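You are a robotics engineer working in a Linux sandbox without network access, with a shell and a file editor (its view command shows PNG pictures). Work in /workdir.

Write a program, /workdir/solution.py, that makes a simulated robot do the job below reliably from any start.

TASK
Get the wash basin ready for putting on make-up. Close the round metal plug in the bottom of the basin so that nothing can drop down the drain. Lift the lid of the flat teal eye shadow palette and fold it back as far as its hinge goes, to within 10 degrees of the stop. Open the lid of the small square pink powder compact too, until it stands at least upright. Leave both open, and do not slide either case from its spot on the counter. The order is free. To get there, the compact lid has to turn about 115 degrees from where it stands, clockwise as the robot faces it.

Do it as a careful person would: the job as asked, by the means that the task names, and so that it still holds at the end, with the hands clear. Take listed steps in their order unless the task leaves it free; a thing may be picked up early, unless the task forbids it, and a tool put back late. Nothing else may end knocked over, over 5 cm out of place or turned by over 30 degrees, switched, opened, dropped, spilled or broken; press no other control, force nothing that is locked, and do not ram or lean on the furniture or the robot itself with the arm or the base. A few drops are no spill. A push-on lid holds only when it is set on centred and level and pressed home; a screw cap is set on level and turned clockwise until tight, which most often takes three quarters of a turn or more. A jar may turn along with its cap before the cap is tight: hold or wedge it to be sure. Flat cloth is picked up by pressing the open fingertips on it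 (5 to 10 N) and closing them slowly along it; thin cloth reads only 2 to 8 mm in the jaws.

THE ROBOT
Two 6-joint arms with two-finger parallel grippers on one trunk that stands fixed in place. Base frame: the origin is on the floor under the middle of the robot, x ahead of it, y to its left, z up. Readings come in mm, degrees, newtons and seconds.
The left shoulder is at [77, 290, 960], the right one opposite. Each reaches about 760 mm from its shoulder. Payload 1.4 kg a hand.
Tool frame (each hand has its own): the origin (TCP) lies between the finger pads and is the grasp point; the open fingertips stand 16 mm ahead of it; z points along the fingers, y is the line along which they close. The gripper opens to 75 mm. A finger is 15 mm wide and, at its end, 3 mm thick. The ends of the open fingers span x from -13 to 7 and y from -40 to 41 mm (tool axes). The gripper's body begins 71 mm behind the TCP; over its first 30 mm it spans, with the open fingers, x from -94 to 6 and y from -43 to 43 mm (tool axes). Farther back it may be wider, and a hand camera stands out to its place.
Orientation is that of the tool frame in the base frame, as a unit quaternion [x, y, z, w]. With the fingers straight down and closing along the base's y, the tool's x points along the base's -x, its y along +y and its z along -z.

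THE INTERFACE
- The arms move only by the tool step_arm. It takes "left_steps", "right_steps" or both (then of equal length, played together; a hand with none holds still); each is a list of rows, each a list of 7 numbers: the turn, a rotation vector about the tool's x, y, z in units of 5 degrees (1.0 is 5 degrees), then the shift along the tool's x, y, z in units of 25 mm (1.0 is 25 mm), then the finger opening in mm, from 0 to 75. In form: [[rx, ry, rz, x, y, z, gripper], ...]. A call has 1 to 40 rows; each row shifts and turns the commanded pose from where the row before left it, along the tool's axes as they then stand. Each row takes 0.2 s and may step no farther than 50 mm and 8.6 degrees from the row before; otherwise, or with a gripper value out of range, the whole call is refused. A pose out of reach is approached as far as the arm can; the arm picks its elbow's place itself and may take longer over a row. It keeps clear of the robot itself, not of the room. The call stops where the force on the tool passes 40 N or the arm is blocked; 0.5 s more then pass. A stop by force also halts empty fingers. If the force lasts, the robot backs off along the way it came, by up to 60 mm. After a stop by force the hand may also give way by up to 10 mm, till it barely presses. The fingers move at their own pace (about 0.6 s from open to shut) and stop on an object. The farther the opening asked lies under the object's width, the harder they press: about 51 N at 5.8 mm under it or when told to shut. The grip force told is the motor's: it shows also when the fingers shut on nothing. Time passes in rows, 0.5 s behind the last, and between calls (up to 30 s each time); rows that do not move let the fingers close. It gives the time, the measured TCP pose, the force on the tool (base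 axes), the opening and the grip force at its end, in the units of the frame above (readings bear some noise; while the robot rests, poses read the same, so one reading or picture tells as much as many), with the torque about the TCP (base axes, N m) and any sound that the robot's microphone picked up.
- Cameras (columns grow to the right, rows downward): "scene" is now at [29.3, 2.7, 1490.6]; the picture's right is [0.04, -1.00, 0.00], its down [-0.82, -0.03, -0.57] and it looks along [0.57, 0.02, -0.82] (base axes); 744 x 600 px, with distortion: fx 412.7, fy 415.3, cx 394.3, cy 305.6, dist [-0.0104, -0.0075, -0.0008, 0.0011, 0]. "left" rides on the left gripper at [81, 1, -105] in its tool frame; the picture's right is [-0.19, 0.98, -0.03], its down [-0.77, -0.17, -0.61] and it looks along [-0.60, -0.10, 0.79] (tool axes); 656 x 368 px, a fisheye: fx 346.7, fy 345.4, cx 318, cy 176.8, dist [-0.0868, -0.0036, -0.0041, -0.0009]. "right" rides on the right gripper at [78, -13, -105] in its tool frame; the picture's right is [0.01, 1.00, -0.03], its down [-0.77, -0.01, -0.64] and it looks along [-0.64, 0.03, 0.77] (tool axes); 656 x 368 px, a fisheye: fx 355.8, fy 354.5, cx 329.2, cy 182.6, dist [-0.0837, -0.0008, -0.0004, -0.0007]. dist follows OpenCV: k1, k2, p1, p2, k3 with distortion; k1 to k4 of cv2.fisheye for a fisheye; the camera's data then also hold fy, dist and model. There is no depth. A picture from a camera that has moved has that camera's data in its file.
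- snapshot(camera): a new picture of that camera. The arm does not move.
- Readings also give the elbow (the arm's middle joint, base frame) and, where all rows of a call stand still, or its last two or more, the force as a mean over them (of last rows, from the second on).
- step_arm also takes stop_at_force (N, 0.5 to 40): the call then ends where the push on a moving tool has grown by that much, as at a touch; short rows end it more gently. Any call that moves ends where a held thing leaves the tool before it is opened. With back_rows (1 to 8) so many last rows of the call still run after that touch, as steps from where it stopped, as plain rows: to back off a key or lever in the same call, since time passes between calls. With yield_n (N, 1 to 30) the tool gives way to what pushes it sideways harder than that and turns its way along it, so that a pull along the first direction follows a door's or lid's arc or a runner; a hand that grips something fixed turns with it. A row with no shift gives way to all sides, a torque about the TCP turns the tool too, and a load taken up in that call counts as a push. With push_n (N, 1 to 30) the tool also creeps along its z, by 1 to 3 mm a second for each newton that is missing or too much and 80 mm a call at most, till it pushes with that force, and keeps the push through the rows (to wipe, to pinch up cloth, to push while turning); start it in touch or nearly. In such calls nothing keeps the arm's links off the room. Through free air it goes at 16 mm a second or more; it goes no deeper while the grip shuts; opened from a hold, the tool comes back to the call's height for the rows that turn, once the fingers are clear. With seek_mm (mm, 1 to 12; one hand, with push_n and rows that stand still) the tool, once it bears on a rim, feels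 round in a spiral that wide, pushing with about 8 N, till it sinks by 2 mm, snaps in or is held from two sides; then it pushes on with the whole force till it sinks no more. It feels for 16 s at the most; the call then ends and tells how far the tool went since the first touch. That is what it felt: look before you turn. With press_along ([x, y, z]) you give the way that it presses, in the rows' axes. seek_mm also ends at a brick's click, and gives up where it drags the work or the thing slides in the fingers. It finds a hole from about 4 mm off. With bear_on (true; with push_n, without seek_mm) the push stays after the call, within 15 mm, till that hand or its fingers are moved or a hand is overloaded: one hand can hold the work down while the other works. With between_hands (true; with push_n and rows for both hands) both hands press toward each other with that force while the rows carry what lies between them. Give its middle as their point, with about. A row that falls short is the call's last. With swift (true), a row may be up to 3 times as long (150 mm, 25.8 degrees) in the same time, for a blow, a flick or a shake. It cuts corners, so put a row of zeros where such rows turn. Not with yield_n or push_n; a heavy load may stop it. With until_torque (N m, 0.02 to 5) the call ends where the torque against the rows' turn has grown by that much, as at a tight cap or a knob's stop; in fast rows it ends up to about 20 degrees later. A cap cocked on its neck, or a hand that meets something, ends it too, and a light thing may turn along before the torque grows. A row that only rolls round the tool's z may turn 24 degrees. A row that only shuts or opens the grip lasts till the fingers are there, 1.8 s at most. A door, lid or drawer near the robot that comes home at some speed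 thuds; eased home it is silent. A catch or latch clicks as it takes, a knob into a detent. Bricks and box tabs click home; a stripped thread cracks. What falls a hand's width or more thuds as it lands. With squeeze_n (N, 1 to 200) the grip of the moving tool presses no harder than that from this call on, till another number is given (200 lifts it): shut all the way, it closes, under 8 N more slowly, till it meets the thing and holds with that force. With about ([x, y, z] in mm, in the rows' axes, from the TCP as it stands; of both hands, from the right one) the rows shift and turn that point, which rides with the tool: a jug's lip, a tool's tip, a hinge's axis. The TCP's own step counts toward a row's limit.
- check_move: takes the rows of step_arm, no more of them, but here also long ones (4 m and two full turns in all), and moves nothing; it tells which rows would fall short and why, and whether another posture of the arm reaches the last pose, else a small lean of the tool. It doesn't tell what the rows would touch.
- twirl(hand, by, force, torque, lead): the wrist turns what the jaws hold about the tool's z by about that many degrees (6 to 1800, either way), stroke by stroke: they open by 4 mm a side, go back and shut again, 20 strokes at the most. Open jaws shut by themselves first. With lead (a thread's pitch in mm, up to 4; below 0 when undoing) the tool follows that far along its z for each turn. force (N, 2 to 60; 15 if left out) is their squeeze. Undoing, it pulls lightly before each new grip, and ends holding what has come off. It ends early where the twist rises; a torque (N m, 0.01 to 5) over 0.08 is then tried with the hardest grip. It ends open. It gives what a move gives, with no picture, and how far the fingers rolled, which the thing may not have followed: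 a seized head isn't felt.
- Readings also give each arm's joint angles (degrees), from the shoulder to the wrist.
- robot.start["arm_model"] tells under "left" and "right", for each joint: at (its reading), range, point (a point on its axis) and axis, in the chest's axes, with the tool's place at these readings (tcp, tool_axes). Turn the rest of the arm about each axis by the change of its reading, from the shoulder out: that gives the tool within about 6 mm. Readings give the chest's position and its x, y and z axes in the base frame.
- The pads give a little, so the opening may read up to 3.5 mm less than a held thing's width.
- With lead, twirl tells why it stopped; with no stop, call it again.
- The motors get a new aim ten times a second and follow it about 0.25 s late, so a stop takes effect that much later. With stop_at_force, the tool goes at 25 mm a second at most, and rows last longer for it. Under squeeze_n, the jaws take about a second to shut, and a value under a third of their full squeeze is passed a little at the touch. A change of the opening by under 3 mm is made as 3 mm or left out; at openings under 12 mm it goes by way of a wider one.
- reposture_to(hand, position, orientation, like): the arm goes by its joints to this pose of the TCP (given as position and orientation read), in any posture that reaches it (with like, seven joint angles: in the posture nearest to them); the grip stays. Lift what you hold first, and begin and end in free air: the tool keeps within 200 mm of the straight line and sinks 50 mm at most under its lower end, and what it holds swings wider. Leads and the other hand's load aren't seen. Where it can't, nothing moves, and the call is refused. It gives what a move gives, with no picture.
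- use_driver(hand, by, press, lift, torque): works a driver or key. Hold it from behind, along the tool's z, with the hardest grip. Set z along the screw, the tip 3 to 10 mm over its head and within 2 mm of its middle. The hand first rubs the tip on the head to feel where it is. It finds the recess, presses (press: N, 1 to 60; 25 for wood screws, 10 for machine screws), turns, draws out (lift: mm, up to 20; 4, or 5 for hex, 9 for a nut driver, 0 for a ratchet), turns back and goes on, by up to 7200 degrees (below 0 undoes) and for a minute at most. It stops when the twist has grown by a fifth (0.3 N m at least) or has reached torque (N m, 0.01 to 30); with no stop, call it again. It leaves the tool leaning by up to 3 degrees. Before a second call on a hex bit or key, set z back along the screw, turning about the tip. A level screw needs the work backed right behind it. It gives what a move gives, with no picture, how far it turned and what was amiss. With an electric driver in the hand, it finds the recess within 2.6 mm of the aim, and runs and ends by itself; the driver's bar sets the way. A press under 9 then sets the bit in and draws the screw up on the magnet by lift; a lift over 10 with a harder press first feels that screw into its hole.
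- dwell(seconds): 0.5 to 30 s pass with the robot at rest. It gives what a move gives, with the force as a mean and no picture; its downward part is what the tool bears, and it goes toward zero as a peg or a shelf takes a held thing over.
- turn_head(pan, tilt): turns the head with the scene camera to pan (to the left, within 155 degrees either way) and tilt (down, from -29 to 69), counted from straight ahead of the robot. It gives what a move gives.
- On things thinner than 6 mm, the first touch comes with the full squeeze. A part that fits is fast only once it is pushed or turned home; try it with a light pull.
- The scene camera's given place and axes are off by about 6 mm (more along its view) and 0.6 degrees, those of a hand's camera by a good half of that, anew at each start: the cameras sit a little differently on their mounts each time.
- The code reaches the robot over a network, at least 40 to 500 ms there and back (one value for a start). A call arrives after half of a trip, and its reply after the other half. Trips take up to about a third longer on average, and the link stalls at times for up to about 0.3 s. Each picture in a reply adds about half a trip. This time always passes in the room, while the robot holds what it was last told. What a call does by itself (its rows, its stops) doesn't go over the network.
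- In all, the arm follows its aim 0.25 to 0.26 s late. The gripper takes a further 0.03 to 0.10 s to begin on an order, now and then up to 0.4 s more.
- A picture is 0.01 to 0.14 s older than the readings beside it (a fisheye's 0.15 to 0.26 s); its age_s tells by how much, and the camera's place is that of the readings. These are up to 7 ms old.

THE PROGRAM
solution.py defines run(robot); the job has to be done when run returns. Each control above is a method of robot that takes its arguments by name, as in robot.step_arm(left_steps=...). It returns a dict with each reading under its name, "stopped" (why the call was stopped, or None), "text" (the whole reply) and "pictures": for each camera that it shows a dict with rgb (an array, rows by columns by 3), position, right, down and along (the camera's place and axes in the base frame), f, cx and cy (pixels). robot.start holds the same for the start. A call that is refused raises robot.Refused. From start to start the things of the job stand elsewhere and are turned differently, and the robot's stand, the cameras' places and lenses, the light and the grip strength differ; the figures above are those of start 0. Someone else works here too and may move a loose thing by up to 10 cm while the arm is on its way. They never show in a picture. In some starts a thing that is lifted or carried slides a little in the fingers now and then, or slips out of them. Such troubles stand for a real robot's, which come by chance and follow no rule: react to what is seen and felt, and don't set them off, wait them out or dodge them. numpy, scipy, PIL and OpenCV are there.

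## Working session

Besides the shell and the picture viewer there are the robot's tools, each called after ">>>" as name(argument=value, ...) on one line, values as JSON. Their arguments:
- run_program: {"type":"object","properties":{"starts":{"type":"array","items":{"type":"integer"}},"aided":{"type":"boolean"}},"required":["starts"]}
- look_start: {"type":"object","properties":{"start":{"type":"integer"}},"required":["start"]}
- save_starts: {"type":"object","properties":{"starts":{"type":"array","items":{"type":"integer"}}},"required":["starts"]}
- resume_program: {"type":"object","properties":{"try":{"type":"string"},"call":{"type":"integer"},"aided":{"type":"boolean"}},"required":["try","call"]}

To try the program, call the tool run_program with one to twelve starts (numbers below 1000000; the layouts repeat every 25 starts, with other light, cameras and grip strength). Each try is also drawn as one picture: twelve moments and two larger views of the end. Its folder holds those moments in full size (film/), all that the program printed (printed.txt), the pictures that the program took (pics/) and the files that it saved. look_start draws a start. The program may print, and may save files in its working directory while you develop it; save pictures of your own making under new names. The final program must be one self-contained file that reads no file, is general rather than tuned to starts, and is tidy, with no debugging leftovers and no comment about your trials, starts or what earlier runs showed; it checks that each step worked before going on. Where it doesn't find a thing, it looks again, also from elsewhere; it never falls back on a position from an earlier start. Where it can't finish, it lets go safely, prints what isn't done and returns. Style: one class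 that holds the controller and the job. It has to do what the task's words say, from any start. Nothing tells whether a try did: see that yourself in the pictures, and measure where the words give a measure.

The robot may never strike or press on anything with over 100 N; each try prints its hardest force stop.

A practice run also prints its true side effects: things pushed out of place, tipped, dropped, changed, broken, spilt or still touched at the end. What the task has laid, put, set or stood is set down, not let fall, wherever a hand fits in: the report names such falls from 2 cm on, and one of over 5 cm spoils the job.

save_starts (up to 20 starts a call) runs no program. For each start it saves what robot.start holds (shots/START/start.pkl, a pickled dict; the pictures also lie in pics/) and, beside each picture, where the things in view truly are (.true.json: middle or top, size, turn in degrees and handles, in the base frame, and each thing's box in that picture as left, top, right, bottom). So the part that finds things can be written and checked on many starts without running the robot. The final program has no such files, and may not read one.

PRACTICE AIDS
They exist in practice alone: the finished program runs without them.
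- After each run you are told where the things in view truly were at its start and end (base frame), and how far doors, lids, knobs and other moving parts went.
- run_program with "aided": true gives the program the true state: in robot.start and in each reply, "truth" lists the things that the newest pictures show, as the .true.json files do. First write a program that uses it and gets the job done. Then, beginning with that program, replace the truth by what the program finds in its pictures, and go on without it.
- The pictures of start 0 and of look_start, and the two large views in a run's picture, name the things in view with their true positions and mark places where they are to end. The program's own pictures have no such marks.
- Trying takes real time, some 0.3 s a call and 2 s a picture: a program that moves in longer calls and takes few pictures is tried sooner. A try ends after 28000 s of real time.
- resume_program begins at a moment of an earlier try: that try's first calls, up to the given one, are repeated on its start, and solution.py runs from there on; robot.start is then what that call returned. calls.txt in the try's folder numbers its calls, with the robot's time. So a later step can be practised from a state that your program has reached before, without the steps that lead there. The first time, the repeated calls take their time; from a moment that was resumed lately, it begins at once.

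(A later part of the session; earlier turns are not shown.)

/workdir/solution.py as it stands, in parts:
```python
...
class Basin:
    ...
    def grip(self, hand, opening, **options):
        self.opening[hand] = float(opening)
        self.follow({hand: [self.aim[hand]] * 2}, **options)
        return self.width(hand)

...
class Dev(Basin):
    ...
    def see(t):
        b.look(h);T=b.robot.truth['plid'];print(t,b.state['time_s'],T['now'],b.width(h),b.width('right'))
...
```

```bash
cd /workdir && cat src/b_view.py; cat src/dbg.py; cat src/mk; cat dev/tr
```

```text
def project(view, points):
    """Pixels of points that are given in the camera's frame."""
    x, y, z = np.moveaxis(np.asarray(points, float), -1, 0)
    d = view.dist
    if view.fisheye:
        radius = np.hypot(x, y) + 1e-9
        angle = np.arctan2(radius, z)
        gain = angle * np.polyval([*d[::-1], 1], np.minimum(angle, 1.3) ** 2) / radius
        u, v = x * gain, y * gain
    else:
        a, b = x / z, y / z
        r2 = a * a + b * b
        gain = 1 + r2 * (d[0] + r2 * (d[1] + r2 * d[4]))
        u = a * gain + 2 * d[2] * a * b + d[3] * (r2 + 2 * a * a)
        v = b * gain + 2 * d[3] * a * b + d[2] * (r2 + 2 * b * b)
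    return np.stack([u, v], -1) * view.matrix[[0, 1], [0, 1]] + view.matrix[:2, 2]


def sample(image, pixels):
    pixels = np.asarray(pixels, np.float32)
    return cv2.remap(image, pixels[..., 0], pixels[..., 1], cv2.INTER_LINEAR, borderMode=cv2.BORDER_REPLICATE)


CASE_SIZE = {"palette": (130, 70), "compact": (60, 55)}
SHADED_RIM = {"palette": 1.033, "compact": 1.0}  # from afar, the dark sides hardly count to the size
STOP = 115
BASE_TOP, HINGE_HEIGHT, LID_TOP, TAB_LENGTH = 11, 11.7, 19, 4
SIDE_WALL = 346  # to the left of the plug
USUAL_COUNTER_HEIGHT, PLUG_DEPTH, PLUG_TRAVEL, FLANGE_RADIUS, CAP_RADIUS = 800, 113, 14, 28.3, 17.9

# How far a case's place, turn and lid may be from where they are expected.
FAR, NEAR, ON_COUNTER = map(np.diag, ([15, 15, 15, 4, 4, 4, 5], [4, 4, 4, 1.5, 1.5, 1.5, 1.5], [12, 12, 0, 0, 0, 6, 5]))


def tint(view, kind):
    """How teal or how pink each pixel is, whatever its brightness."""
    r, g, b = np.moveaxis(np.log(cv2.GaussianBlur(view.rgb, (0, 0), 0.7) + 12), -1, 0)
    return 1.5 * r + 0.7 * b - 2.2 * g if kind == "compact" else 0.85 * g + 0.15 * b - r


def rounded_box(width, depth, bottom, top, radius=2.5):
    angles = np.radians([0, 30, 60, 90])
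    ball = np.array([[np.cos(e) * np.cos(a), np.cos(e) * np.sin(a), np.sin(e)] for e in angles[:3] for a in angles] + [Z])
    corner = np.array([width, depth, top - bottom]) / 2 + radius * (ball - 1)
    return np.vstack([corner * signs for signs in product((-1, 1), repeat=3)]) + Z * (top + bottom) / 2


def hinge(case):
    return np.array([0, -CASE_SIZE[case.kind][1] / 2, HINGE_HEIGHT]) * case.scale


def lid_swing(case, angle):
    """The lid's motion from shut, in the case's frame."""
    return turn(X, angle, hinge(case))


def case_pixels(view, case, points):
    """Pixels of points of the unscaled, shut case; those above the base ride on the lid."""
    scaled = points * case.scale
    placed = np.where(points[..., 2:] > BASE_TOP + 0.1, apply(lid_swing(case, case.lid), scaled), scaled)
    return project(view, apply(inverse(view.camera) @ case.frame, placed))


def outline(view, case, count=120):
    """Points of the case on its outline in a view, with their pixels and outward normals."""
    spans = [(0, BASE_TOP), (HINGE_HEIGHT, LID_TOP)] if case.lid else [(0, LID_TOP)]
    parts = []
    for span in spans:
        box = rounded_box(*CASE_SIZE[case.kind], *span)
        placed = apply(lid_swing(case, case.lid * (span[0] > 0)), box * case.scale)
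        seen = apply(inverse(view.camera) @ case.frame, placed)
        seen = seen @ axes(seen.mean(0), X)
        flat = (1000 * seen[:, :2] / seen[:, 2:]).astype(np.float32)
        ring = cv2.convexHull(flat, returnPoints=False)[:, 0]
        ring = np.r_[ring, ring[0]]
        length = np.r_[0, np.cumsum(np.linalg.norm(np.diff(flat[ring], axis=0), axis=1))]
        stations = np.linspace(0, length[-1], count, endpoint=False)
        k = np.searchsorted(length, stations, "right") - 1
        edge = box[ring[k + 1]] - box[ring[k]]
        points = box[ring[k]] + edge * ((stations - length[k]) / np.diff(length)[k])[:, None]
        pixels = case_pixels(view, case, points)
        normals = unit(case_pixels(view, case, points + 1e-3 * edge) - pixels) @ [[0, -1], [1, 0]]
        parts.append((points, pixels, normals * np.sign(((pixels - pixels.mean(0)) * normals).sum())))
    if len(parts) == 2:
        shapes = [part[1].astype(np.float32) for part in parts[::-1]]
        free = [np.array([cv2.pointPolygonTest(shape, tuple(p), True) < -2 for p in part[1].tolist()])
                for part, shape in zip(parts, shapes)]
        if np.sum(free) > 20:
            parts = [[item[keep] for item in part] for part, keep in zip(parts, free)]
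    return [np.vstack(items) for items in zip(*parts)]


def varied(case, change):
    """The case shifted and turned along its own axes by change[:6], its lid by change[6]."""
    return changed(case, frame=case.frame @ nudge(change, Z * BASE_TOP), lid=np.clip(case.lid + change[6], 0, STOP + 2))


def match_case(view, case, spread, any_lid=False):
    """The case shifted, turned and opened until it covers as much of its own colour and as little else as can be."""
    def slab(outer, inner):
        ring, half = np.array([[-1, -1], [1, -1], [1, 1], [-1, 1]]), np.array(CASE_SIZE[case.kind]) / 2
        return case.scale * np.vstack([np.c_[ring * (half - rim), [z] * 4] for rim, z in ((0, outer), (0, inner), (3, inner))])

    sight, size = apply(inverse(view.camera) @ case.frame, Z * BASE_TOP), 200
    gaze = axes(sight, X)
    focal = size / 2 * np.linalg.norm(sight) / (CASE_SIZE[case.kind][0] / 2 + 75)
    pixels = project(view, np.dstack([*(np.mgrid[:size, :size][::-1] - size / 2), np.full((size, size), focal)]) @ gaze.T)
    shade = tint(view, case.kind)
    shade -= np.median(shade)
    lit = np.clip((cv2.blur(view.rgb.max(-1), (3, 3)) - 35) / 30 + 3 * np.maximum(0, shade - 0.4), 0.05, 1)
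    votes = sample(np.clip((shade - 0.22) / 0.12, -1, 1) * lit, pixels) * (np.abs(pixels / shade.shape[::-1] - 0.5) < 0.5).all(-1)
    worth = np.stack([0 * votes, votes, np.clip(votes, -0.03, 0.9)]).reshape(3, -1)  # ground, paint, mirror or powder
    slabs, to_gaze = (slab(0, BASE_TOP), slab(LID_TOP, HINGE_HEIGHT)), inverse(view.camera @ pose(ORIGIN, gaze))

    def score(trial):
        canvas = np.zeros((size, size), np.uint8)
        frames = to_gaze @ trial.frame, to_gaze @ trial.frame @ lid_swing(trial, trial.lid)
        base_first = sum(frame[:3, 2] @ apply(frames[0], hinge(case)) for frame in frames) < 0
        for index in (0, 1) if base_first else (1, 0):
            points = apply(frames[index], slabs[index])
            flat = np.int32(16 * (focal * points[:, :2] / np.maximum(points[:, 2:], 20) + size / 2))
            cv2.fillConvexPoly(canvas, cv2.convexHull(flat[:8]), 1, shift=4)
            if (points[4] - points[0]) @ points[4] < 0:
                cv2.fillConvexPoly(canvas, flat[8:], 2, shift=4)
        covered = np.flatnonzero(canvas)
        return worth[canvas.ravel()[covered], covered].sum() / 20

    def search(start, spread):
        mean, scatter = np.zeros(7), np.eye(7)
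        for _ in range(20):
            best = np.array(sorted(chance.multivariate_normal(mean, scatter, 50),
                                   key=lambda x: x @ x / 2 - score(varied(start, spread @ x)))[:10])
            mean, scatter = best.mean(0), 0.6 * scatter + 0.04 * (best - mean).T @ (best - mean)
        return varied(start, spread @ mean)

    chance = np.random.default_rng(0)
    found = search(case, spread)
    if any_lid:
        starts = [found] + [search(changed(case, lid=lid), spread) for lid in (0, 50, 100)]
        starts = [max((changed(start, lid=lid) for lid in range(0, STOP + 1, 2)), key=score) for start in starts]
        other = max((search(start, np.diag([3, 3, 3, 2, 2, 2, 3])) for start in starts), key=score)
        found = other if score(other) > 1.12 * score(found) else found
    return changed(found, lid=found.lid * (found.lid > 6))


def case_mask(view, kind, centre, radius):
    """The case-coloured patch near a pixel, and the tint that parts it from its ground."""
    shade = tint(view, kind)
    smooth = cv2.GaussianBlur(shade, (0, 0), 2.5 if view.fisheye else 1.2)
    rows, columns = np.indices(shade.shape)
    near = np.hypot(columns - centre[0], rows - centre[1]) < radius
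    if near.sum() < 500:
        return None, 0
    ground, peak = np.percentile(smooth, 50), smooth[near].max()
    if peak - ground < 0.2:
        return None, 0
    _, labels = cv2.connectedComponents((smooth > ground + min(0.55 * (peak - ground), 0.4)).astype(np.uint8))
    mask = labels == 1 + np.argmax(np.bincount(labels[near])[1:])
    return mask, ground + min(0.6 * (np.median(shade[mask]) - ground), 0.36)


def find_edges(view, shade, level, pixels, normals, reach):
    """How far along each normal the case's colour ends, and which of these edges can be trusted."""
    steps = np.arange(-reach - 4, reach + 4.1, 0.5)
    probes = pixels[:, None] + normals[:, None] * steps[:, None]
    profile = sample(shade, probes)
    gathered = np.cumsum(np.clip((profile - level) / 0.1, -0.5, 1), 1)
    best = np.argmax(gathered - np.minimum.accumulate(gathered, 1), 1)
    valid = (best >= 8) & (best < len(steps) - 9)
    window = np.clip(best, 8, len(steps) - 10)[:, None] + np.arange(-6, 10)
    tints = np.take_along_axis(profile, window, 1)
    colours = np.take_along_axis(sample(view.rgb, probes), window[..., None], 1)
    inner, outer = tints[:, :3].mean(1), tints[:, -3:].mean(1)
    paint, ground = colours[:, 1:5].mean(1), unit(colours[:, -3:].mean(1) + 0.1)
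    own = paint - ground * (paint * ground).sum(1)[:, None]
    share = np.clip((colours[:, 3:-3] * own[:, None]).sum(-1) / ((own ** 2).sum(1)[:, None] + 0.1), 0, 1)
    offsets = steps[window[:, 3]] + 0.5 * share.sum(1)
    found = pixels + normals * offsets[:, None]
    valid &= (inner - outer > 0.15) & (found > 4).all(1) & (found < np.array(shade.shape[::-1]) - 5).all(1)
    dark = colours[:, -3:].max((1, 2)) < 0.55 * colours[:, :3].max((1, 2))
    return offsets, valid & ~(dark & (reach > 5))


def fit_case(view, case, spread, reaches):
    """The case moved until its outline matches the view; support is the share that then does."""
    pixels = outline(view, case)[1]
    mask, level = case_mask(view, case.kind, pixels.mean(0), np.ptp(pixels, axis=0).max() / 2 + 12)
    shade = tint(view, case.kind)
    level = min(level, np.median(shade) + 0.24) if case.lid else level

    def moved(x):
        return varied(case, spread @ x)

    x, misses = np.zeros(7), np.array([np.inf])
    for reach in reaches if mask is not None else ():
        points, pixels, normals = outline(view, moved(x))
        offsets, valid = find_edges(view, shade, level, pixels, normals, reach)
        points, normals, found = points[valid], normals[valid], (pixels + normals * offsets[:, None])[valid]

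        def gaps(x):
            return ((case_pixels(view, moved(x), points) - found) * normals).sum(1)

        def cost(x):
            scaled = gaps(x) / max(0.7, reach / 8)
            return np.r_[np.sign(scaled) * np.sqrt(np.log1p(scaled ** 2)), x]

        x = least_squares(cost, x, max_nfev=25, xtol=1e-4, ftol=1e-4).x
        shown = ((pixels > 4) & (pixels < np.array(shade.shape[::-1]) - 5)).all(1).sum()
        misses = np.r_[np.abs(gaps(x)), np.full(max(0, max(shown, len(pixels) // 2) - len(points)), np.inf)]
    return changed(moved(x), support=np.mean(misses < 1.5), miss=np.minimum(misses, 2).mean())


def changed(thing, **news):
    return SimpleNamespace(**{**vars(thing), **news})


def pixels_of(view, points):
    return project(view, apply(inverse(view.camera), points))


def plan_view(view, image, centre, half, step):
    """An image redrawn as seen from above on the level of a point, and the place of each pixel."""
    span = np.arange(-half, half + step / 2, step)
    places = np.stack(np.meshgrid(span, span, [0.0]), -1)[:, :, 0] + centre
    return sample(image, pixels_of(view, places)), places


def spot_case(view, kind, level):
    """Finds a shut case in the head's view on a counter of about this height, or None."""
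    width, depth = CASE_SIZE[kind]
    shade, places = plan_view(view, tint(view, kind), [560, 200, level + BASE_TOP], 630, 3)
    pixels = pixels_of(view, places)
    shown = (pixels > 0).all(-1) & (pixels < view.rgb.shape[1::-1]).all(-1) & (np.abs(places[..., 0] - 560) < 320)
    core = cv2.erode(cv2.GaussianBlur(shade, (0, 0), 2.5), np.ones((7, 7)))
    around = cv2.resize(cv2.medianBlur(cv2.resize(shade, None, fx=0.1, fy=0.1, interpolation=cv2.INTER_AREA), 5), shade.shape[::-1])
    lift = np.where(shown, core - around, 0)
    if lift.max() < 0.2:
        return None
    near = np.linalg.norm(places - places.reshape(-1, 3)[lift.argmax()], axis=-1) < width
    centre = places[near & (lift > lift.max() / 2)].mean(0) - BASE_TOP * Z
    fits = [fit_case(view, SimpleNamespace(kind=kind, scale=1.0, lid=0, frame=pose(centre, spin(2, yaw))),
                     np.diag([40, 40, 40, 0, 0, 25, 0]), (12, 5, 3, 2)) for yaw in np.radians(range(0, 180, 30))]
    best = max(fits, key=lambda fit: fit.support - 0.2 * fit.miss)
    if best.support < 0.8:
        return None
    scale = (view.camera[2, 3] - level) / (view.camera[2, 3] - best.frame[2, 3])
    return changed(rescaled(view, best, scale), scale=min(scale * SHADED_RIM[kind], 1.08))


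def rescaled(view, case, scale):
    """The case of another size that looks the same in this view."""
    eye = view.camera[:3, 3]
    return changed(case, scale=scale, frame=pose(eye + (case.frame[:3, 3] - eye) * scale / case.scale, case.frame[:3, :3]))


def tab_evidence(view, case):
    """How much the middle of the front, left, back and right edge stands out as gold."""
    r, g, b = np.moveaxis(np.log(cv2.GaussianBlur(view.rgb, (0, 0), 0.6) + 12), -1, 0)
    gold, scores = (r + g) / 2 - b, []
    for quarter in range(4):
        edge = CASE_SIZE[case.kind][1 - quarter % 2] / 2
        grid = np.stack(np.meshgrid(np.arange(-20, 20.1), edge + np.arange(-1, 7.1, 0.5), [16.0]), -1)[:, :, 0]
        patch = cv2.blur(sample(gold, case_pixels(view, case, grid @ spin(2, quarter * np.pi / 2).T)), (1, 3))
        middle = np.minimum(patch[:, 14:20].mean(1), patch[:, 21:27].mean(1))
        scores.append(max(0, (middle - np.maximum(patch[:, 2:10].mean(1), patch[:, 31:39].mean(1))).max()))
    return np.array(scores) * ([1, 1, 1, 1] if case.kind == "compact" else [1, 0, 1, 0])


def spot_plug(view, guess, reach):
    """The middle of the grey disc in the bowl near a guessed place, and how clearly it shows."""
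    logs, places = plan_view(view, np.log(view.rgb + 12), guess, reach + 44, 1.5)
    r, g, b = np.moveaxis(logs - np.median(logs, (0, 1)), -1, 0)
    grey = np.clip(b - (r + g) / 2 - 2 * np.maximum(0, np.abs(r - g) - 0.15), -0.05, 0.3)
    radius = 1.5 * np.hypot(*np.mgrid[-29:30, -29:30])
    sector = np.floor(np.arctan2(*np.mgrid[-29:30, -29:30]) / np.pi * 4) % 8

    def mean(where):
        return cv2.filter2D(grey, -1, np.float32(where / where.sum()))

    steps = np.sort([mean((radius > 10) & (radius < 24) & (sector == k)) - mean((radius > 28) & (radius < 42) & (sector == k))
                     for k in range(8)], axis=0)
    score = np.where(np.linalg.norm(places - guess, axis=-1) < reach, steps[:5].mean(0), 0)
    return places.reshape(-1, 3)[score.argmax()], score.max()


def fit_plug(view, guess):
    """The middle of the drain's flange on the level guessed, its seeming size, and how clearly its rim and the cap's show."""
    guess = spot_plug(view, guess, 70)[0]
    light, places = plan_view(view, np.log(view.rgb[..., 2] + 12), guess, 75, 0.5)
    light = cv2.GaussianBlur(light, (0, 0), 1)
    slope = cv2.Scharr(light, -1, 1, 0) + 1j * cv2.Scharr(light, -1, 0, 1)
    grain = slope ** 2 / (np.abs(slope) ** 2 + 0.2)
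    offsets = np.tensordot([0.5j, 0.5], np.mgrid[-70:71, -70:71], 1)

    def rim(radius):
        ring = np.maximum(0, 1 - np.abs(np.abs(offsets) - radius) / 0.75)
        kernel = ring / ring.sum() * np.exp(2j * np.angle(offsets))
        return sum(cv2.filter2D(np.float32(part(grain)), -1, np.float32(part(kernel))) for part in (np.real, np.imag))

    eye, best = view.camera[:3, 3], SimpleNamespace(clearness=-np.inf)
    for scale in np.arange(0.88, 1.15, 0.02):
        flange = np.where(np.linalg.norm(places - guess, axis=-1) < 38, rim(FLANGE_RADIUS * scale), 0)
        centre = places.reshape(-1, 3)[flange.argmax()]
        for height in (0, 3, 7, 11, 13, 15):
            gain = 1 / (1 - scale * height / (eye[2] - guess[2]))
            near = np.linalg.norm((places - eye - gain * (centre - eye))[..., :2], axis=-1) < 1.2
            clearness = flange.max() + rim(CAP_RADIUS * scale * gain)[near].max(initial=0)
            if clearness > best.clearness:
                best = SimpleNamespace(clearness=clearness, centre=centre, scale=scale)
    return best


def cap_drop(before, after, cap):
    """How far the plug's cap, which the first view shows at this point, has gone down in the second."""
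    def patch(view, drop):
        light, places = plan_view(view, np.log(cv2.GaussianBlur(view.rgb[..., 2], (0, 0), 0.6) + 12), cap - drop * Z, 14, 1)
        return light[np.linalg.norm((places - cap)[..., :2], axis=-1) < 14]

    return max(np.arange(-3, 20, 0.5), key=lambda drop: np.corrcoef(patch(before, 0), patch(after, drop))[0, 1])


def edge_heading(view, centre):
    """The direction, up to quarter turns, of the level edges round a point, in radians."""
    light, places = plan_view(view, np.log(view.rgb.mean(-1) + 12), centre, 380, 2.5)
    light = cv2.GaussianBlur(light, (0, 0), 1.2)
    slope = cv2.Scharr(light, -1, 1, 0) + 1j * cv2.Scharr(light, -1, 0, 1)
    keep = (places[..., 0] > 290) & (np.linalg.norm(places - centre, axis=-1) < 380) & (np.abs(slope) > 0.5)
    slope, flat = slope[keep], (places[keep] - centre) @ [1, 1j, 0]
    headings, scores = np.radians(np.arange(0, 180, 0.5)), []
    for heading in headings:
        along = np.abs(np.sin(np.angle(slope) - heading)) < 0.12
        lines = np.bincount(((flat[along] * np.exp(-1j * heading)).real / 5 + 80).astype(int))
        scores.append((lines ** 2.0).sum())
    return headings[np.argmax(np.sqrt(scores[:180]) + np.sqrt(scores[180:]))]


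def fingertip_pixel(light, guess, side):
    """The topmost point of the dark finger near a pixel; the finger slants down to the left (side = -1) or to the right."""
    def mean(where):
        return cv2.filter2D(np.log(light + 12), -1, np.float32(where / where.sum()))

    down, out = np.mgrid[-16:17, -16:17] * np.reshape([1, side], (2, 1, 1))
    around = [mean(np.hypot(down - row, out - column) < 3.5) for row, column in ((-5, 0), (1, 10), (1, -10))]
    wedge = np.min(around, axis=0) - mean((down > 1) & (np.abs(out - 0.45 * down) < 1.5 + 0.15 * down))
    pixels = np.dstack(np.indices(light.shape)[::-1])
    tip = pixels.reshape(-1, 2)[np.where(np.linalg.norm(pixels - guess, axis=-1) < 36, wedge, 0).argmax()]
    grid = tip + np.dstack(np.mgrid[-40:40, -28:28][::-1]) / 4
    patch = sample(cv2.GaussianBlur(light, (0, 0), 0.6), grid)
    dark = patch <= (np.percentile(patch, 4) + np.median(patch[20:32, 12:44])) / 2
    finger = np.logical_and.accumulate(dark.sum(1)[::-1] >= 8)[::-1]
    top = np.argmax(finger)
    return np.array([np.average(grid[0, :, 0], weights=dark[top:top + 12].sum(0) + 1e-9), grid[top, 0, 1]])


def fit_mount(view, light, mount):
    """The camera's pose on the hand, corrected by where the open fingertips show."""
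    tips = np.array([[5.5, -39.6, 16], [5.5, 39.6, 16]])
    seen = np.array([fingertip_pixel(light, *guess) for guess in zip(project(view, apply(inverse(mount), tips)), (-1, 1))])

    def moved(x):
        return nudge(x * np.repeat([2.5, 0.3], 3), mount[:3, 3]) @ mount

    def cost(x):
        return np.r_[(project(view, apply(inverse(moved(x)), tips)) - seen).ravel() / 0.4, x]

    return moved(least_squares(cost, np.zeros(6)).x)


def astride(point, lean, side, up=1, across=Y):
    """Tool pose with the jaws across a level axis and the deepest corner of the fingertips at a point's height."""
    along = np.cross(across, Z)
    rotation = axes(np.sin(np.radians(lean)) * along - up * np.cos(np.radians(lean)) * Z, side * along)
    return pose(point - rotation @ TIP + up * 5.5 * abs(rotation[2, 0]) * Z, rotation)

import pickle,time,traceback
np.set_printoptions(precision=1,suppress=True,linewidth=200)
_print=print
def print(*a,file=None):
    _print(*a,file=Dev.F) if not Dev.F.closed else _print(*a)
class Spy:
    def __init__(s,r): s.r=r;s.start=r.start;s.Refused=r.Refused;s.n=0;s.truth={};s.first={};s.note(r.start)
    def note(s,res):
        for t in res.get('truth',[]) or []:
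            n=t['name']
            if n=='compact lid': n='plid' if np.linalg.norm(np.subtract(t['handles'][0],t['pivot']))>65 else 'clid'
            s.truth[n]=dict(t,n=s.n);s.first.setdefault(n,t)
    def __getattr__(s,k):
        def f(**a):
            res=getattr(s.r,k)(**a);s.n+=1;s.note(res)
            for l in res['text'].split('\n'):
                if k!='snapshot' and l.strip() and not l.startswith(('left_','right_','time_s','chest','head','stops so')) and 'allow a turn' not in l: print(s.n,'TEXT',l[:150])
            return res
        return f
class Dev(Basin):
    F=open('track.txt','w');LOG=[];VIEWS=[];MARKS={}
    def follow(s,paths,**k):
        r=Basin.follow(s,paths,**k)
        for h in paths: s.LOG.append(dict(n=s.robot.n,t=s.state['time_s'],h=h,aim=s.aim[h],tool=s.tool(h),q=s.joints(h),lag=s.lag(h),g=s.width(h),stop=r))
        return r
    def look(s,name):
        v=Basin.look(s,name)
        s.VIEWS.append(dict(v.__dict__,name=name,rgb=v.rgb.astype(np.uint8),n=s.robot.n,truth=dict(s.robot.truth),tools={h:s.tool(h) for h in HANDS},widths={h:s.width(h) for h in HANDS}))
        return v
    def track(s,h,case,*a,**k):
        try: f=Basin.track(s,h,case,*a,**k)
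        finally: s.VIEWS[-1]['guess']=vars(case)
        s.VIEWS[-1]['fit']=vars(f);T=inverse(f.frame)@(s.tool(h) if h in HANDS else case.frame@pose(-TIP));y=T[:3,1]*np.sign(T[np.argmax(np.abs(T[:3,1])),1]);t=s.robot.truth.get(f.kind[0]+'lid',{})
        print(s.robot.n,h[0],f'sup {f.support:.2f} k{f.scale:.3f} L{f.lid:.0f}',apply(T,TIP),'y',np.degrees(y).round().astype(int),h in HANDS and s.width(h),t.get('now'),file=s.F)
        return f
    def take(s,case,grip,*a,**k):
        T=getattr(grip,'frame',np.eye(4));print('TAKE',case.kind,getattr(grip,'hand',0),apply(T,TIP),T[:3,2]*100,'score',np.round(grip.score))
        return Basin.take(s,case,grip,*a,**k)
    def set_down(s,h,home,stance):
        s.mark('down%d'%s.robot.n,args=(h,home,stance));k=s.held[h].kind
        Basin.set_down(s,h,home,stance);print('DOWN',k,round(stance))
    def where(s,k):
        t=s.robot.truth.get(k[0]+'lid');t0=s.robot.first.get(k[0]+'lid')
        if not t: return ''
        c=[np.add(x['pivot'],np.cross(Z,x['axis'])*CASE_SIZE[k][1]/2) for x in (t0,t)]
        return 'true %.0f off %s yaw %.0f'%(t['now'],(c[1]-c[0]).round(),np.degrees(np.arctan2(np.cross(t0['axis'],t['axis'])[2],np.dot(t0['axis'],t['axis']))))
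    def from_above(s,case):
        f=Basin.from_above(s,case);e=inverse(case.frame)@f.frame
        print('SEEN',f.kind,'lid %.0f'%f.lid,(f.frame-case.frame)[:2,3].round(),twist(e)[2].round(),s.where(f.kind));return f
    def turning_plan(s,case,spot,deg,ease):
        h=s.homes.get(case.kind,case).frame;r=Basin.turning_plan(s,case,spot,deg,ease)
        print('AT',(case.frame-h)[:2,3].round(),twist(inverse(h)@case.frame)[2].round(),s.where(case.kind))
        if r[1]: f=case.frame@r[1].motion;print('  PLAN',deg,'cost %.0f'%r[0],r[1].point[:2].round(),'to',(f-h)[:2,3].round(),twist(inverse(h)@f)[2].round())
        return r
    def approach(s,case,grip,*a):
        if hasattr(grip,'stroke'): print('  WAY',apply(grip.frame,TIP),grip.frame[:3,2]*100,grip.stroke,'score %.0f'%grip.score)
        return Basin.approach(s,case,grip,*a)
    def fold_back(s,case):
        s.mark('spread%d'%s.robot.n,args=(case,));print('SPREAD');Basin.fold_back(s,case)
    def open_in_hands(s,setting):
        s.mark('up%d'%s.robot.n,args=(setting,));print('SETTING',setting.place,setting.lid,round(setting.score));return Basin.open_in_hands(s,setting)
    def survey(s):
        Basin.survey(s)
        if 'tip-out tray' in s.robot.truth: e=inverse(s.true_room())@s.room;print('ROOM',e[:3,3],twist(e)[2].round(1))
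        s.mark('plug')
    def press_down(s,h,target,force):
        r=Basin.press_down(s,h,target,force);print('PRESS',h,force,'aim',apply(target,TIP),'level %.0f'%r);return r
    def open_case(s,kind):
        s.mark(kind);return Basin.open_case(s,kind)
    def mark(s,tag,**extra):
        print('MARK',tag,s.robot.n,s.state['time_s'])
        s.MARKS[tag]=(s.state['time_s'],pickle.dumps(dict({k:v for k,v in s.__dict__.items() if k not in('robot','state','seen')},**extra)))
    def true_room(s):
        T=s.robot.truth;o=np.array(T['basin stopper']['centre'],float);v=np.array(T['tip-out tray']['axis'],float);v=unit(v*np.sign(v[1]))
        return pose(o+97*Z,np.column_stack([np.cross(v,Z),v,Z]))
    def tell(s,*names):
        print('     true',*[' '.join(f'{k} {t[k]}' for k in('centre','now','yaw','tilt') if k in t)+' |' for t in(s.robot.truth.get(n,{}) for n in names)])
def run(robot):
    b=Dev(Spy(robot))
    if 'RESUME' in globals(): b.__dict__.update(pickle.loads(RESUME))
    try: job(b)
    except Exception: print(''.join(l for l in traceback.format_exc().splitlines(True)[-9:] if '^^' not in l))
    pickle.dump(dict(log=b.LOG,marks=b.MARKS),open('log.pkl','wb'));pickle.dump(b.VIEWS,open('views.pkl','wb'));b.F.close();print(' '*3000)
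_drop=cap_drop
def cap_drop(*a):
    r=_drop(*a);print('DROP',r);return r
#!/bin/sh
# mk job [run mark]
cd /workdir; cat src/[a-z]_*.py src/dbg.py dev/$1.py > solution.py
[ -n "$2" ] && python - $2 $3 <<'P'
import sys,glob,pickle
d=glob.glob('/workdir/runs/%s*'%sys.argv[1])[0]
t,s=pickle.load(open(d+'/log.pkl','rb'))['marks'][sys.argv[2]]
open('/workdir/solution.py','a').write('\nRESUME=%r\nFROM=%r\n'%(s,sys.argv[2]))
print(d,'call',[l.split()[0] for l in open(d+'/calls.txt') if l.split()[0].isdigit() and abs(float(l.split()[1])-t)<.06])
P
python dev/lint.py solution.py; exit 0
#!/bin/sh
# tr RUN [all]: the dev log of each start of a run
cd /workdir; for D in $(ls -d runs/$1*); do echo "== $D $(tail -1 $D/calls.txt)"; if [ -n "$2" ]; then cat $D/track.txt; else grep -v ' sup \|^MARK\|^TAKE' $D/track.txt; fi | cut -c1-200; done
```

```bash
cd /workdir && cat dev/w10.py; cat dev/j6.py dev/j8.py dev/j10.py; ls runs | tail -40; python dev/w10.py 078 083
```

```text
exec(open('/workdir/dev/vw.py').read())
def depths(v,up):
    f=v['fit'];h=v['name'];T=inverse(f['frame'])@v['tools'][h];w=v['widths'][h]/2
    P=apply(T,[[x,s*w,16] for s in(-1,1) for x in(-5,6)]).reshape(2,2,3);P=P[np.argsort(P[:,0,1])]
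    return (19*f['scale']-P[:,:,2].min(1) if up else P[:,:,2].max(1)),T
R=[]
for d in sum((dirs(a) for a in sys.argv[1:]),[]):
    try: V=[v for v in pickle.load(open(d+'/views.pkl','rb')) if 'fit' in v]
    except: continue
    for a,b in zip(V,V[1:]):
        f=a['fit'];g=f.get('grip');h=a['name'];o=OTHER.get(h)
        if h not in HANDS or not g or g.part!='lid' or a['widths'][o]>74.2 or a['widths'][h]>74.2 or f['lid']>3: continue
        lo=[v for v in V if v['n']<a['n'] and v['name']==o]
        if not lo or not lo[-1]['fit'].get('grip') or lo[-1]['fit']['grip'].part!='base': continue
        dep,T=depths(a,1);bd,B=depths(lo[-1],0);b0=depths(lo[-3],0)[0];t=a['truth'].get('powder compact' if f['kind']=='compact' else 'eye shadow palette',{}).get('size',[0])[0]/CASE_SIZE[f['kind']][0]
        now=[v['truth'][f['kind'][0]+'lid']['now'] for v in V if v['n']>a['n']][:4]
        R.append((f['kind'],bd[0],'%s %3d %s k%.2f %+.3f take %4.1f %4.1f then %4.1f %4.1f xz%4.0f| lid %4.1f %4.1f gap %2.0f | %2.0f %+.1f %s'%(d[-11:].replace('start',''),a['n'],f['kind'][0],f['scale'],(f['scale']-t)*(t>0),*b0,*bd,100*B[2,0],*dep,finger_gap(T,B),now[0],now[-1]-now[0],'SLIP'*int(b['widths'][o]>74.3))))
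for r in sorted(R): print(r[2])
def job(b):
    b.work()
def job(b):
    b.survey()
    b.attempt("palette", b.open_case, "palette")
def job(b):
    k=b.args[0].kind
    b.attempt(k,b.open_case,k)
076_start17
076_start18
076_start19
076_start20
076_start21
076_start22
076_start3
076_start4
076_start5
077_start11
077_start18
077_start20
077_start3
077_start4
077_start5
078_start11
078_start18
078_start20
078_start3
078_start4
078_start5
079_start3
079_start48
079_start5
081_start5
082_start5
083_start28
083_start30
083_start37
083_start41
083_start42
083_start44
083_start46
083_start47
083_start73
084_start46
085_start46
086_start46
087_start46
088_start46
/078_5 113 c k1.03 +0.002 take  7.1  8.0 then  2.2  6.5 xz -49| lid  7.4  9.1 gap 15 | 59 -0.1 
083_44 100 c k0.95 -0.002 take  6.7  7.4 then  5.7  7.1 xz -54| lid  4.3  7.2 gap 10 | 59 +0.1 
083_37 138 c k0.94 -0.014 take  5.0  5.0 then  6.1  5.5 xz -40| lid  5.1  4.5 gap 13 | 60 +0.1 
083_41 166 c k0.99 +0.003 take  7.0 11.1 then  6.3 12.4 xz -53| lid  7.2  9.4 gap  6 | 60 +0.1 
083_37 107 c k0.94 -0.014 take  7.0  6.2 then  6.5  2.7 xz -28| lid  5.7  8.5 gap 10 |  5 +0.0 
083_73 126 c k1.00 -0.018 take  7.5  7.2 then  6.6  5.5 xz -33| lid  5.8  7.7 gap 12 | 60 -0.1 
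083_41 104 c k0.99 +0.003 take  8.9 10.7 then  7.1 11.6 xz -56| lid  5.0  8.4 gap  7 |  0 -0.0 
083_41 135 c k0.99 +0.003 take  5.6 10.0 then  7.4 11.5 xz -52| lid  3.8  6.0 gap 10 |  0 -0.0 
/078_4 104 c k0.95 +0.005 take  8.5  7.1 then  8.4  6.9 xz -54| lid  5.5  8.6 gap  8 | 59 +0.1 
/078_3 102 c k1.04 -0.013 take  9.7  7.1 then  8.6  6.4 xz  30| lid  7.5  9.0 gap 15 | 53 +0.1 
083_42 112 c k1.04 -0.023 take  9.4  5.1 then  9.2  3.1 xz -36| lid  5.6  7.4 gap 11 |  0 +0.0 SLIP
083_47 112 c k1.02 -0.018 take  9.1  8.4 then  9.6  7.9 xz -33| lid  5.2  9.7 gap  9 | 58 +0.1 
078_18 103 c k0.95 -0.012 take  9.2  6.0 then 10.1  4.2 xz -58| lid  7.1  8.7 gap 11 | 59 +0.0 
083_28 108 c k1.04 -0.009 take 10.6 10.2 then 10.9 11.3 xz -64| lid  4.7 11.4 gap 10 | 59 +0.1 
078_20 110 c k0.92 +0.005 take 11.4  7.6 then 11.6  9.0 xz -56| lid  6.2  9.1 gap  2 | 61 -0.1 
078_11 100 c k0.93 -0.005 take 11.9 10.2 then 12.3 12.5 xz -45| lid  2.0  6.5 gap  7 | 18 -0.6 
083_46 101 c k0.98 -0.003 take 10.5  9.0 then 12.4  8.0 xz -55| lid  5.1  6.6 gap  7 | 62 +0.0 
083_42 550 p k1.05 +0.041 take  4.0  5.1 then  3.3  5.6 xz -57| lid  6.5  7.4 gap 17 | 18 -8.0 
083_46 231 p k1.01 +0.018 take  7.7  9.3 then  5.2  7.9 xz -56| lid  8.6  7.2 gap 14 | 26 -1.8 
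083_47 273 p k1.05 +0.014 take  7.5  7.3 then  5.7  7.1 xz -56| lid  9.5  7.8 gap 33 | 57 -0.1 
/078_4 337 p k1.07 +0.001 take  7.6  8.5 then  6.2  8.2 xz -52| lid 11.1 10.0 gap 14 | 69 -0.2 
078_18 429 p k1.05 -0.001 take  7.6  5.5 then  6.3  5.0 xz -57| lid 14.5 14.8 gap 28 | 43 -0.2 
083_41 400 p k1.01 +0.002 take  8.3  8.4 then  6.4  8.3 xz -25| lid 11.1  8.2 gap 28 | 24 -8.4 
078_20 437 p k1.05 +0.007 take  7.8  7.4 then  6.5  6.8 xz -28| lid  9.5  6.9 gap  8 | 63 -0.2 
083_46 418 p k1.01 +0.018 take  2.9  4.0 then  6.8  6.8 xz -59| lid  8.6  6.8 gap 12 | 29 -3.2 
083_28 327 p k1.02 +0.012 take  8.8  8.2 then  7.4  6.7 xz -55| lid 10.7  7.7 gap 13 | 58 -0.1 
/078_5 408 p k1.04 +0.020 take  8.9  8.8 then  7.8  8.1 xz -51| lid  9.1  6.9 gap 15 |  0 +0.0 
/078_5 473 p k1.04 +0.020 take  3.3  2.4 then  8.4  7.4 xz -51| lid 11.2  7.8 gap 13 | 56 -1.5 
083_44 243 p k1.03 +0.004 take  9.7  8.3 then  8.8  8.1 xz -57| lid 10.8  9.1 gap 10 | 54 -0.2 
083_37 277 p k1.01 -0.001 take  9.0  8.5 then  8.9  7.8 xz -30| lid  8.5  7.4 gap 21 | 65 +0.1 
/078_3 359 p k1.02 +0.012 take  9.8  8.7 then  9.2  7.4 xz -56| lid 11.0  9.9 gap 11 | 52 -0.1 
078_11 356 p k0.97 +0.006 take  9.4  8.9 then  9.3  9.4 xz -56| lid  7.4  5.8 gap 12 | 53 -0.2 
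```

```bash
cd /workdir && ls -t dev | head -8; cat $(ls -t dev/j*.py | head -1); dev/tr 088 all; dev/tr 087 all | tail -20; dev/tr 086 all | tail; tail -c 300 solution.py; head -3 runs/088_start46/calls.txt; cat runs/088_start46/printed.txt | head -5
```

```text
j11.py
t.png
zoom.py
w10.py
w9.py
t1.png
w8.py
w7.py
def job(b):
    h='left';b.aim.update({k:np.array(v) for k,v in AIM.items()});b.opening.update(left=0.,right=0.)
    def see(t):
        b.look(h);T=b.robot.truth['plid'];print(t,b.state['time_s'],T['now'],b.width(h),b.width('right'))
    see('held')
    b.grip('right',0,squeeze_n=6);see('loose')
    b.grip(h,75);see('open')
    b.state.update(b.robot.dwell(seconds=2));see('dwelt')
    for f in (12,20,30,200): b.grip('right',0,squeeze_n=f);see(f)
== runs/088_start46 247 390.3 s snapshot
held 380.2 63.2 68.6 68.9
loose 381.4 64.2 68.6 69.6
open 382.7 64.2 74.9 69.6
dwelt 385.5 64.2 74.9 69.6
12 386.7 64.2 74.9 69.6
20 387.8 64.2 74.9 69.3
30 389.0 64.2 74.9 68.9
200 390.2 64.2 74.9 68.9
== runs/087_start46 239 388.2 s snapshot
held 380.2 63.2 68.6 68.9
swung 382.0 64.3 68.6 68.9
open 383.3 30.0 74.9 68.9
dwelt 388.1 27.5 74.9 68.9
held 380.2 63.2 [ 0.  0. -0.] 68.6 57.2 2.6
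dwelt 384.9 63.3 [ 0.  0. -0.] 68.6 56.8 2.6
open 386.1 30.1 [-0.8  0.1  0. ] 74.9 0.1 0.3
open 386.1 29.9 [-0.8  0.1  0. ] 74.9 0.1 0.3
open 386.1 29.8 [-0.8  0.1  0. ] 74.9 0.1 0.3
open 386.1 29.6 [-0.8  0.1  0. ] 74.9 0.1 0.3
open 386.1 29.4 [-0.8  0.1  0. ] 74.9 0.1 0.3
open 386.1 29.3 [-0.8  0.1  0. ] 74.9 0.1 0.3
dwelt 389.8 27.2 [-1.3  0.4  0.1] 74.9 0.2 0.2
dwelt 394.5 25.6 [-1.3  0.4  0.1] 74.9 0.0 0.2
0, 0.0, 0.0, 1.0]]}
NEXT=[[-0.017911407881522907, 0.8138984831277417, 0.58073095373853, 334.0004941866782], [0.5690444242914694, 0.48587715016800703, -0.6634092538753178, 178.01402653912805], [-0.8221116862388539, 0.31857911749984025, -0.47184713758009716, 1076.9521140573795], [0.0, 0.0, 0.0, 1.0]]
1 3.4 s step_arm
2 3.5 s snapshot
3 3.7 s snapshot
                                                                                                                                                                                                                                                                                                                                                                                                                                                                                                                                                                                                                                                                                                                                                                                                                                                                                                                                                                                                                                                                                                                                                                                                                                                                                                                                                                                                                                                                                                                                                                                                                                                                                                  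                                                                                                                                                                                                                                                                                                                                                                                                                                                                                                                                                                                                                                                                                                                                                                                                                                                                                                                                                                                                                                                                                                                                                                                                                                                                                                                                                                                                                      
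```

```bash
cd /workdir && grep -n -B3 -A1 ' 380.2 s' runs/088_start46/calls.txt; python - <<'P'
s=open('solution.py').read()
a=s.index("    b.grip(h,75);see('open')")
s=s[:a]+"    b.grip('right',0,squeeze_n=200);see('tight')\n"+s[a:]
s=s.replace("for f in (12,20,30,200)","for f in (20,6,200)")
open('solution.py','w').write(s)
P
grep -n -A10 '^def job' solution.py | cut -c1-150
```

```text
229-229 374.1 s step_arm
230-230 375.4 s step_arm
231-231 375.5 s snapshot
232:232 380.2 s step_arm
233-233 380.3 s snapshot
1620:def job(b):
1621-    h='left';b.aim.update({k:np.array(v) for k,v in AIM.items()});b.opening.update(left=0.,right=0.)
1622-    def see(t):
1623-        b.look(h);T=b.robot.truth['plid'];print(t,b.state['time_s'],T['now'],b.width(h),b.width('right'))
1624-    see('held')
1625-    b.grip('right',0,squeeze_n=6);see('loose')
1626-    b.grip('right',0,squeeze_n=200);see('tight')
1627-    b.grip(h,75);see('open')
1628-    b.state.update(b.robot.dwell(seconds=2));see('dwelt')
1629-    for f in (20,6,200): b.grip('right',0,squeeze_n=f);see(f)
1630-AIM={'left': [[-0.017911407881521405, 0.8138984831277422, 0.5807309537385267, 370.1572359230368], [0.5690444242914666, 0.4858771501680038, -0.663
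```

>>> resume_program(try="083_start46", call=232, aided=true)

```text
start 46: the program ran to its end; ended at 390 s after 15 calls; force stops 0; side effects: palette tipped; palette was pushed out of place; palette is still touched; palette/lid is still touched; picture: runs/089_start46/film.png
truly, at the start (base frame, mm): basin stopper middle [555.0, 357.0, 699.0], slid to 14.0 (shut 0.0, open 14.0); compact lid middle [491.0, 619.0, 813.0], turned to -0.0 degrees (shut 0.0, open 115.0); compact lid middle [351.0, 160.0, 811.0], turned to -0.0 degrees (shut 0.0, open 115.0); powder compact middle [350.0, 160.0, 802.0], turned 10.0 degrees; tip-out tray middle [358.0, 416.0, 663.0], turned to -0.0 degrees (shut 0.0, open 40.0); eye shadow palette middle [491.0, 618.0, 804.0], turned 122.0 degrees; soap pump middle [660.0, 174.0, 971.0], slid to -0.0 (shut 0.0, open 12.0); fan switch middle [370.0, 707.0, 1192.0], turned to -0.0 degrees (shut 0.0, open 50.0); soap bottle middle [659.0, 166.0, 874.0], turned -125.0 degrees; bathroom light switch middle [318.0, 712.0, 1201.0], turned to 50.0 degrees (shut 0.0, open 50.0); hot basin tap middle [710.0, 369.0, 845.0], turned to 0.0 degrees (shut 0.0, open 120.0); cold basin tap middle [700.0, 260.0, 845.0], turned to 0.0 degrees (shut 0.0, open 120.0); drain lift rod middle [722.0, 313.0, 868.0], slid to -0.0 (shut 0.0, open 20.0); small rubber duck middle [700.0, 189.0, 1057.0], turned -126.0 degrees
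truly, at the end (base frame, mm): basin stopper middle [555.0, 357.0, 685.0], slid to 0.0 (shut 0.0, open 14.0); compact lid middle [380.0, 121.0, 1047.0], turned to 64.5 degrees (shut 0.0, open 115.0); compact lid middle [343.0, 212.0, 832.0], turned to 115.0 degrees (shut 0.0, open 115.0); eye shadow palette middle [383.0, 79.0, 1030.0], turned 59.0 degrees; powder compact middle [349.0, 171.0, 802.0], turned 9.0 degrees; soap pump middle [660.0, 174.0, 971.0], slid to -0.0 (shut 0.0, open 12.0); bath soap box middle [704.0, 122.0, 1053.0], turned -96.0 degrees; soap bottle middle [659.0, 166.0, 874.0], turned -125.0 degrees; small rubber duck middle [700.0, 189.0, 1057.0], turned -126.0 degrees; toothbrush middle [734.0, 222.0, 1128.0], turned -6.0 degrees; cold basin tap middle [700.0, 260.0, 845.0], turned to 0.0 degrees (shut 0.0, open 120.0); drain lift rod middle [722.0, 313.0, 888.0], slid to 20.0 (shut 0.0, open 20.0)
truly, parts that move: basin stopper slides from 0 (shut) to 14 (open) mm: 14 at the start, 0 to 14 on the way, 0 at the end; compact lid turns from 0 (shut) to 115 (open) degrees: -0 at the start, -0 to -0 on the way, -0 at the end; compact lid turns from 0 (shut) to 115 (open) degrees: -0 at the start, -0 to -0 on the way, -0 at the end; tip-out tray turns from 0 (shut) to 40 (open) degrees: -0 at the start, -0 to -0 on the way, -0 at the end; soap pump slides from 0 (shut) to 12 (open) mm: -0 at the start, -0 to -0 on the way, -0 at the end; fan switch turns from 0 (shut) to 50 (open) degrees: -0 at the start, -0 to -0 on the way, -0 at the end; bathroom light switch turns from 0 (shut) to 50 (open) degrees: 50 at the start, 50 to 50 on the way, 50 at the end; hot basin tap turns from 0 (shut) to 120 (open) degrees: 0 at the start, 0 to 0 on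 the way, 0 at the end
```

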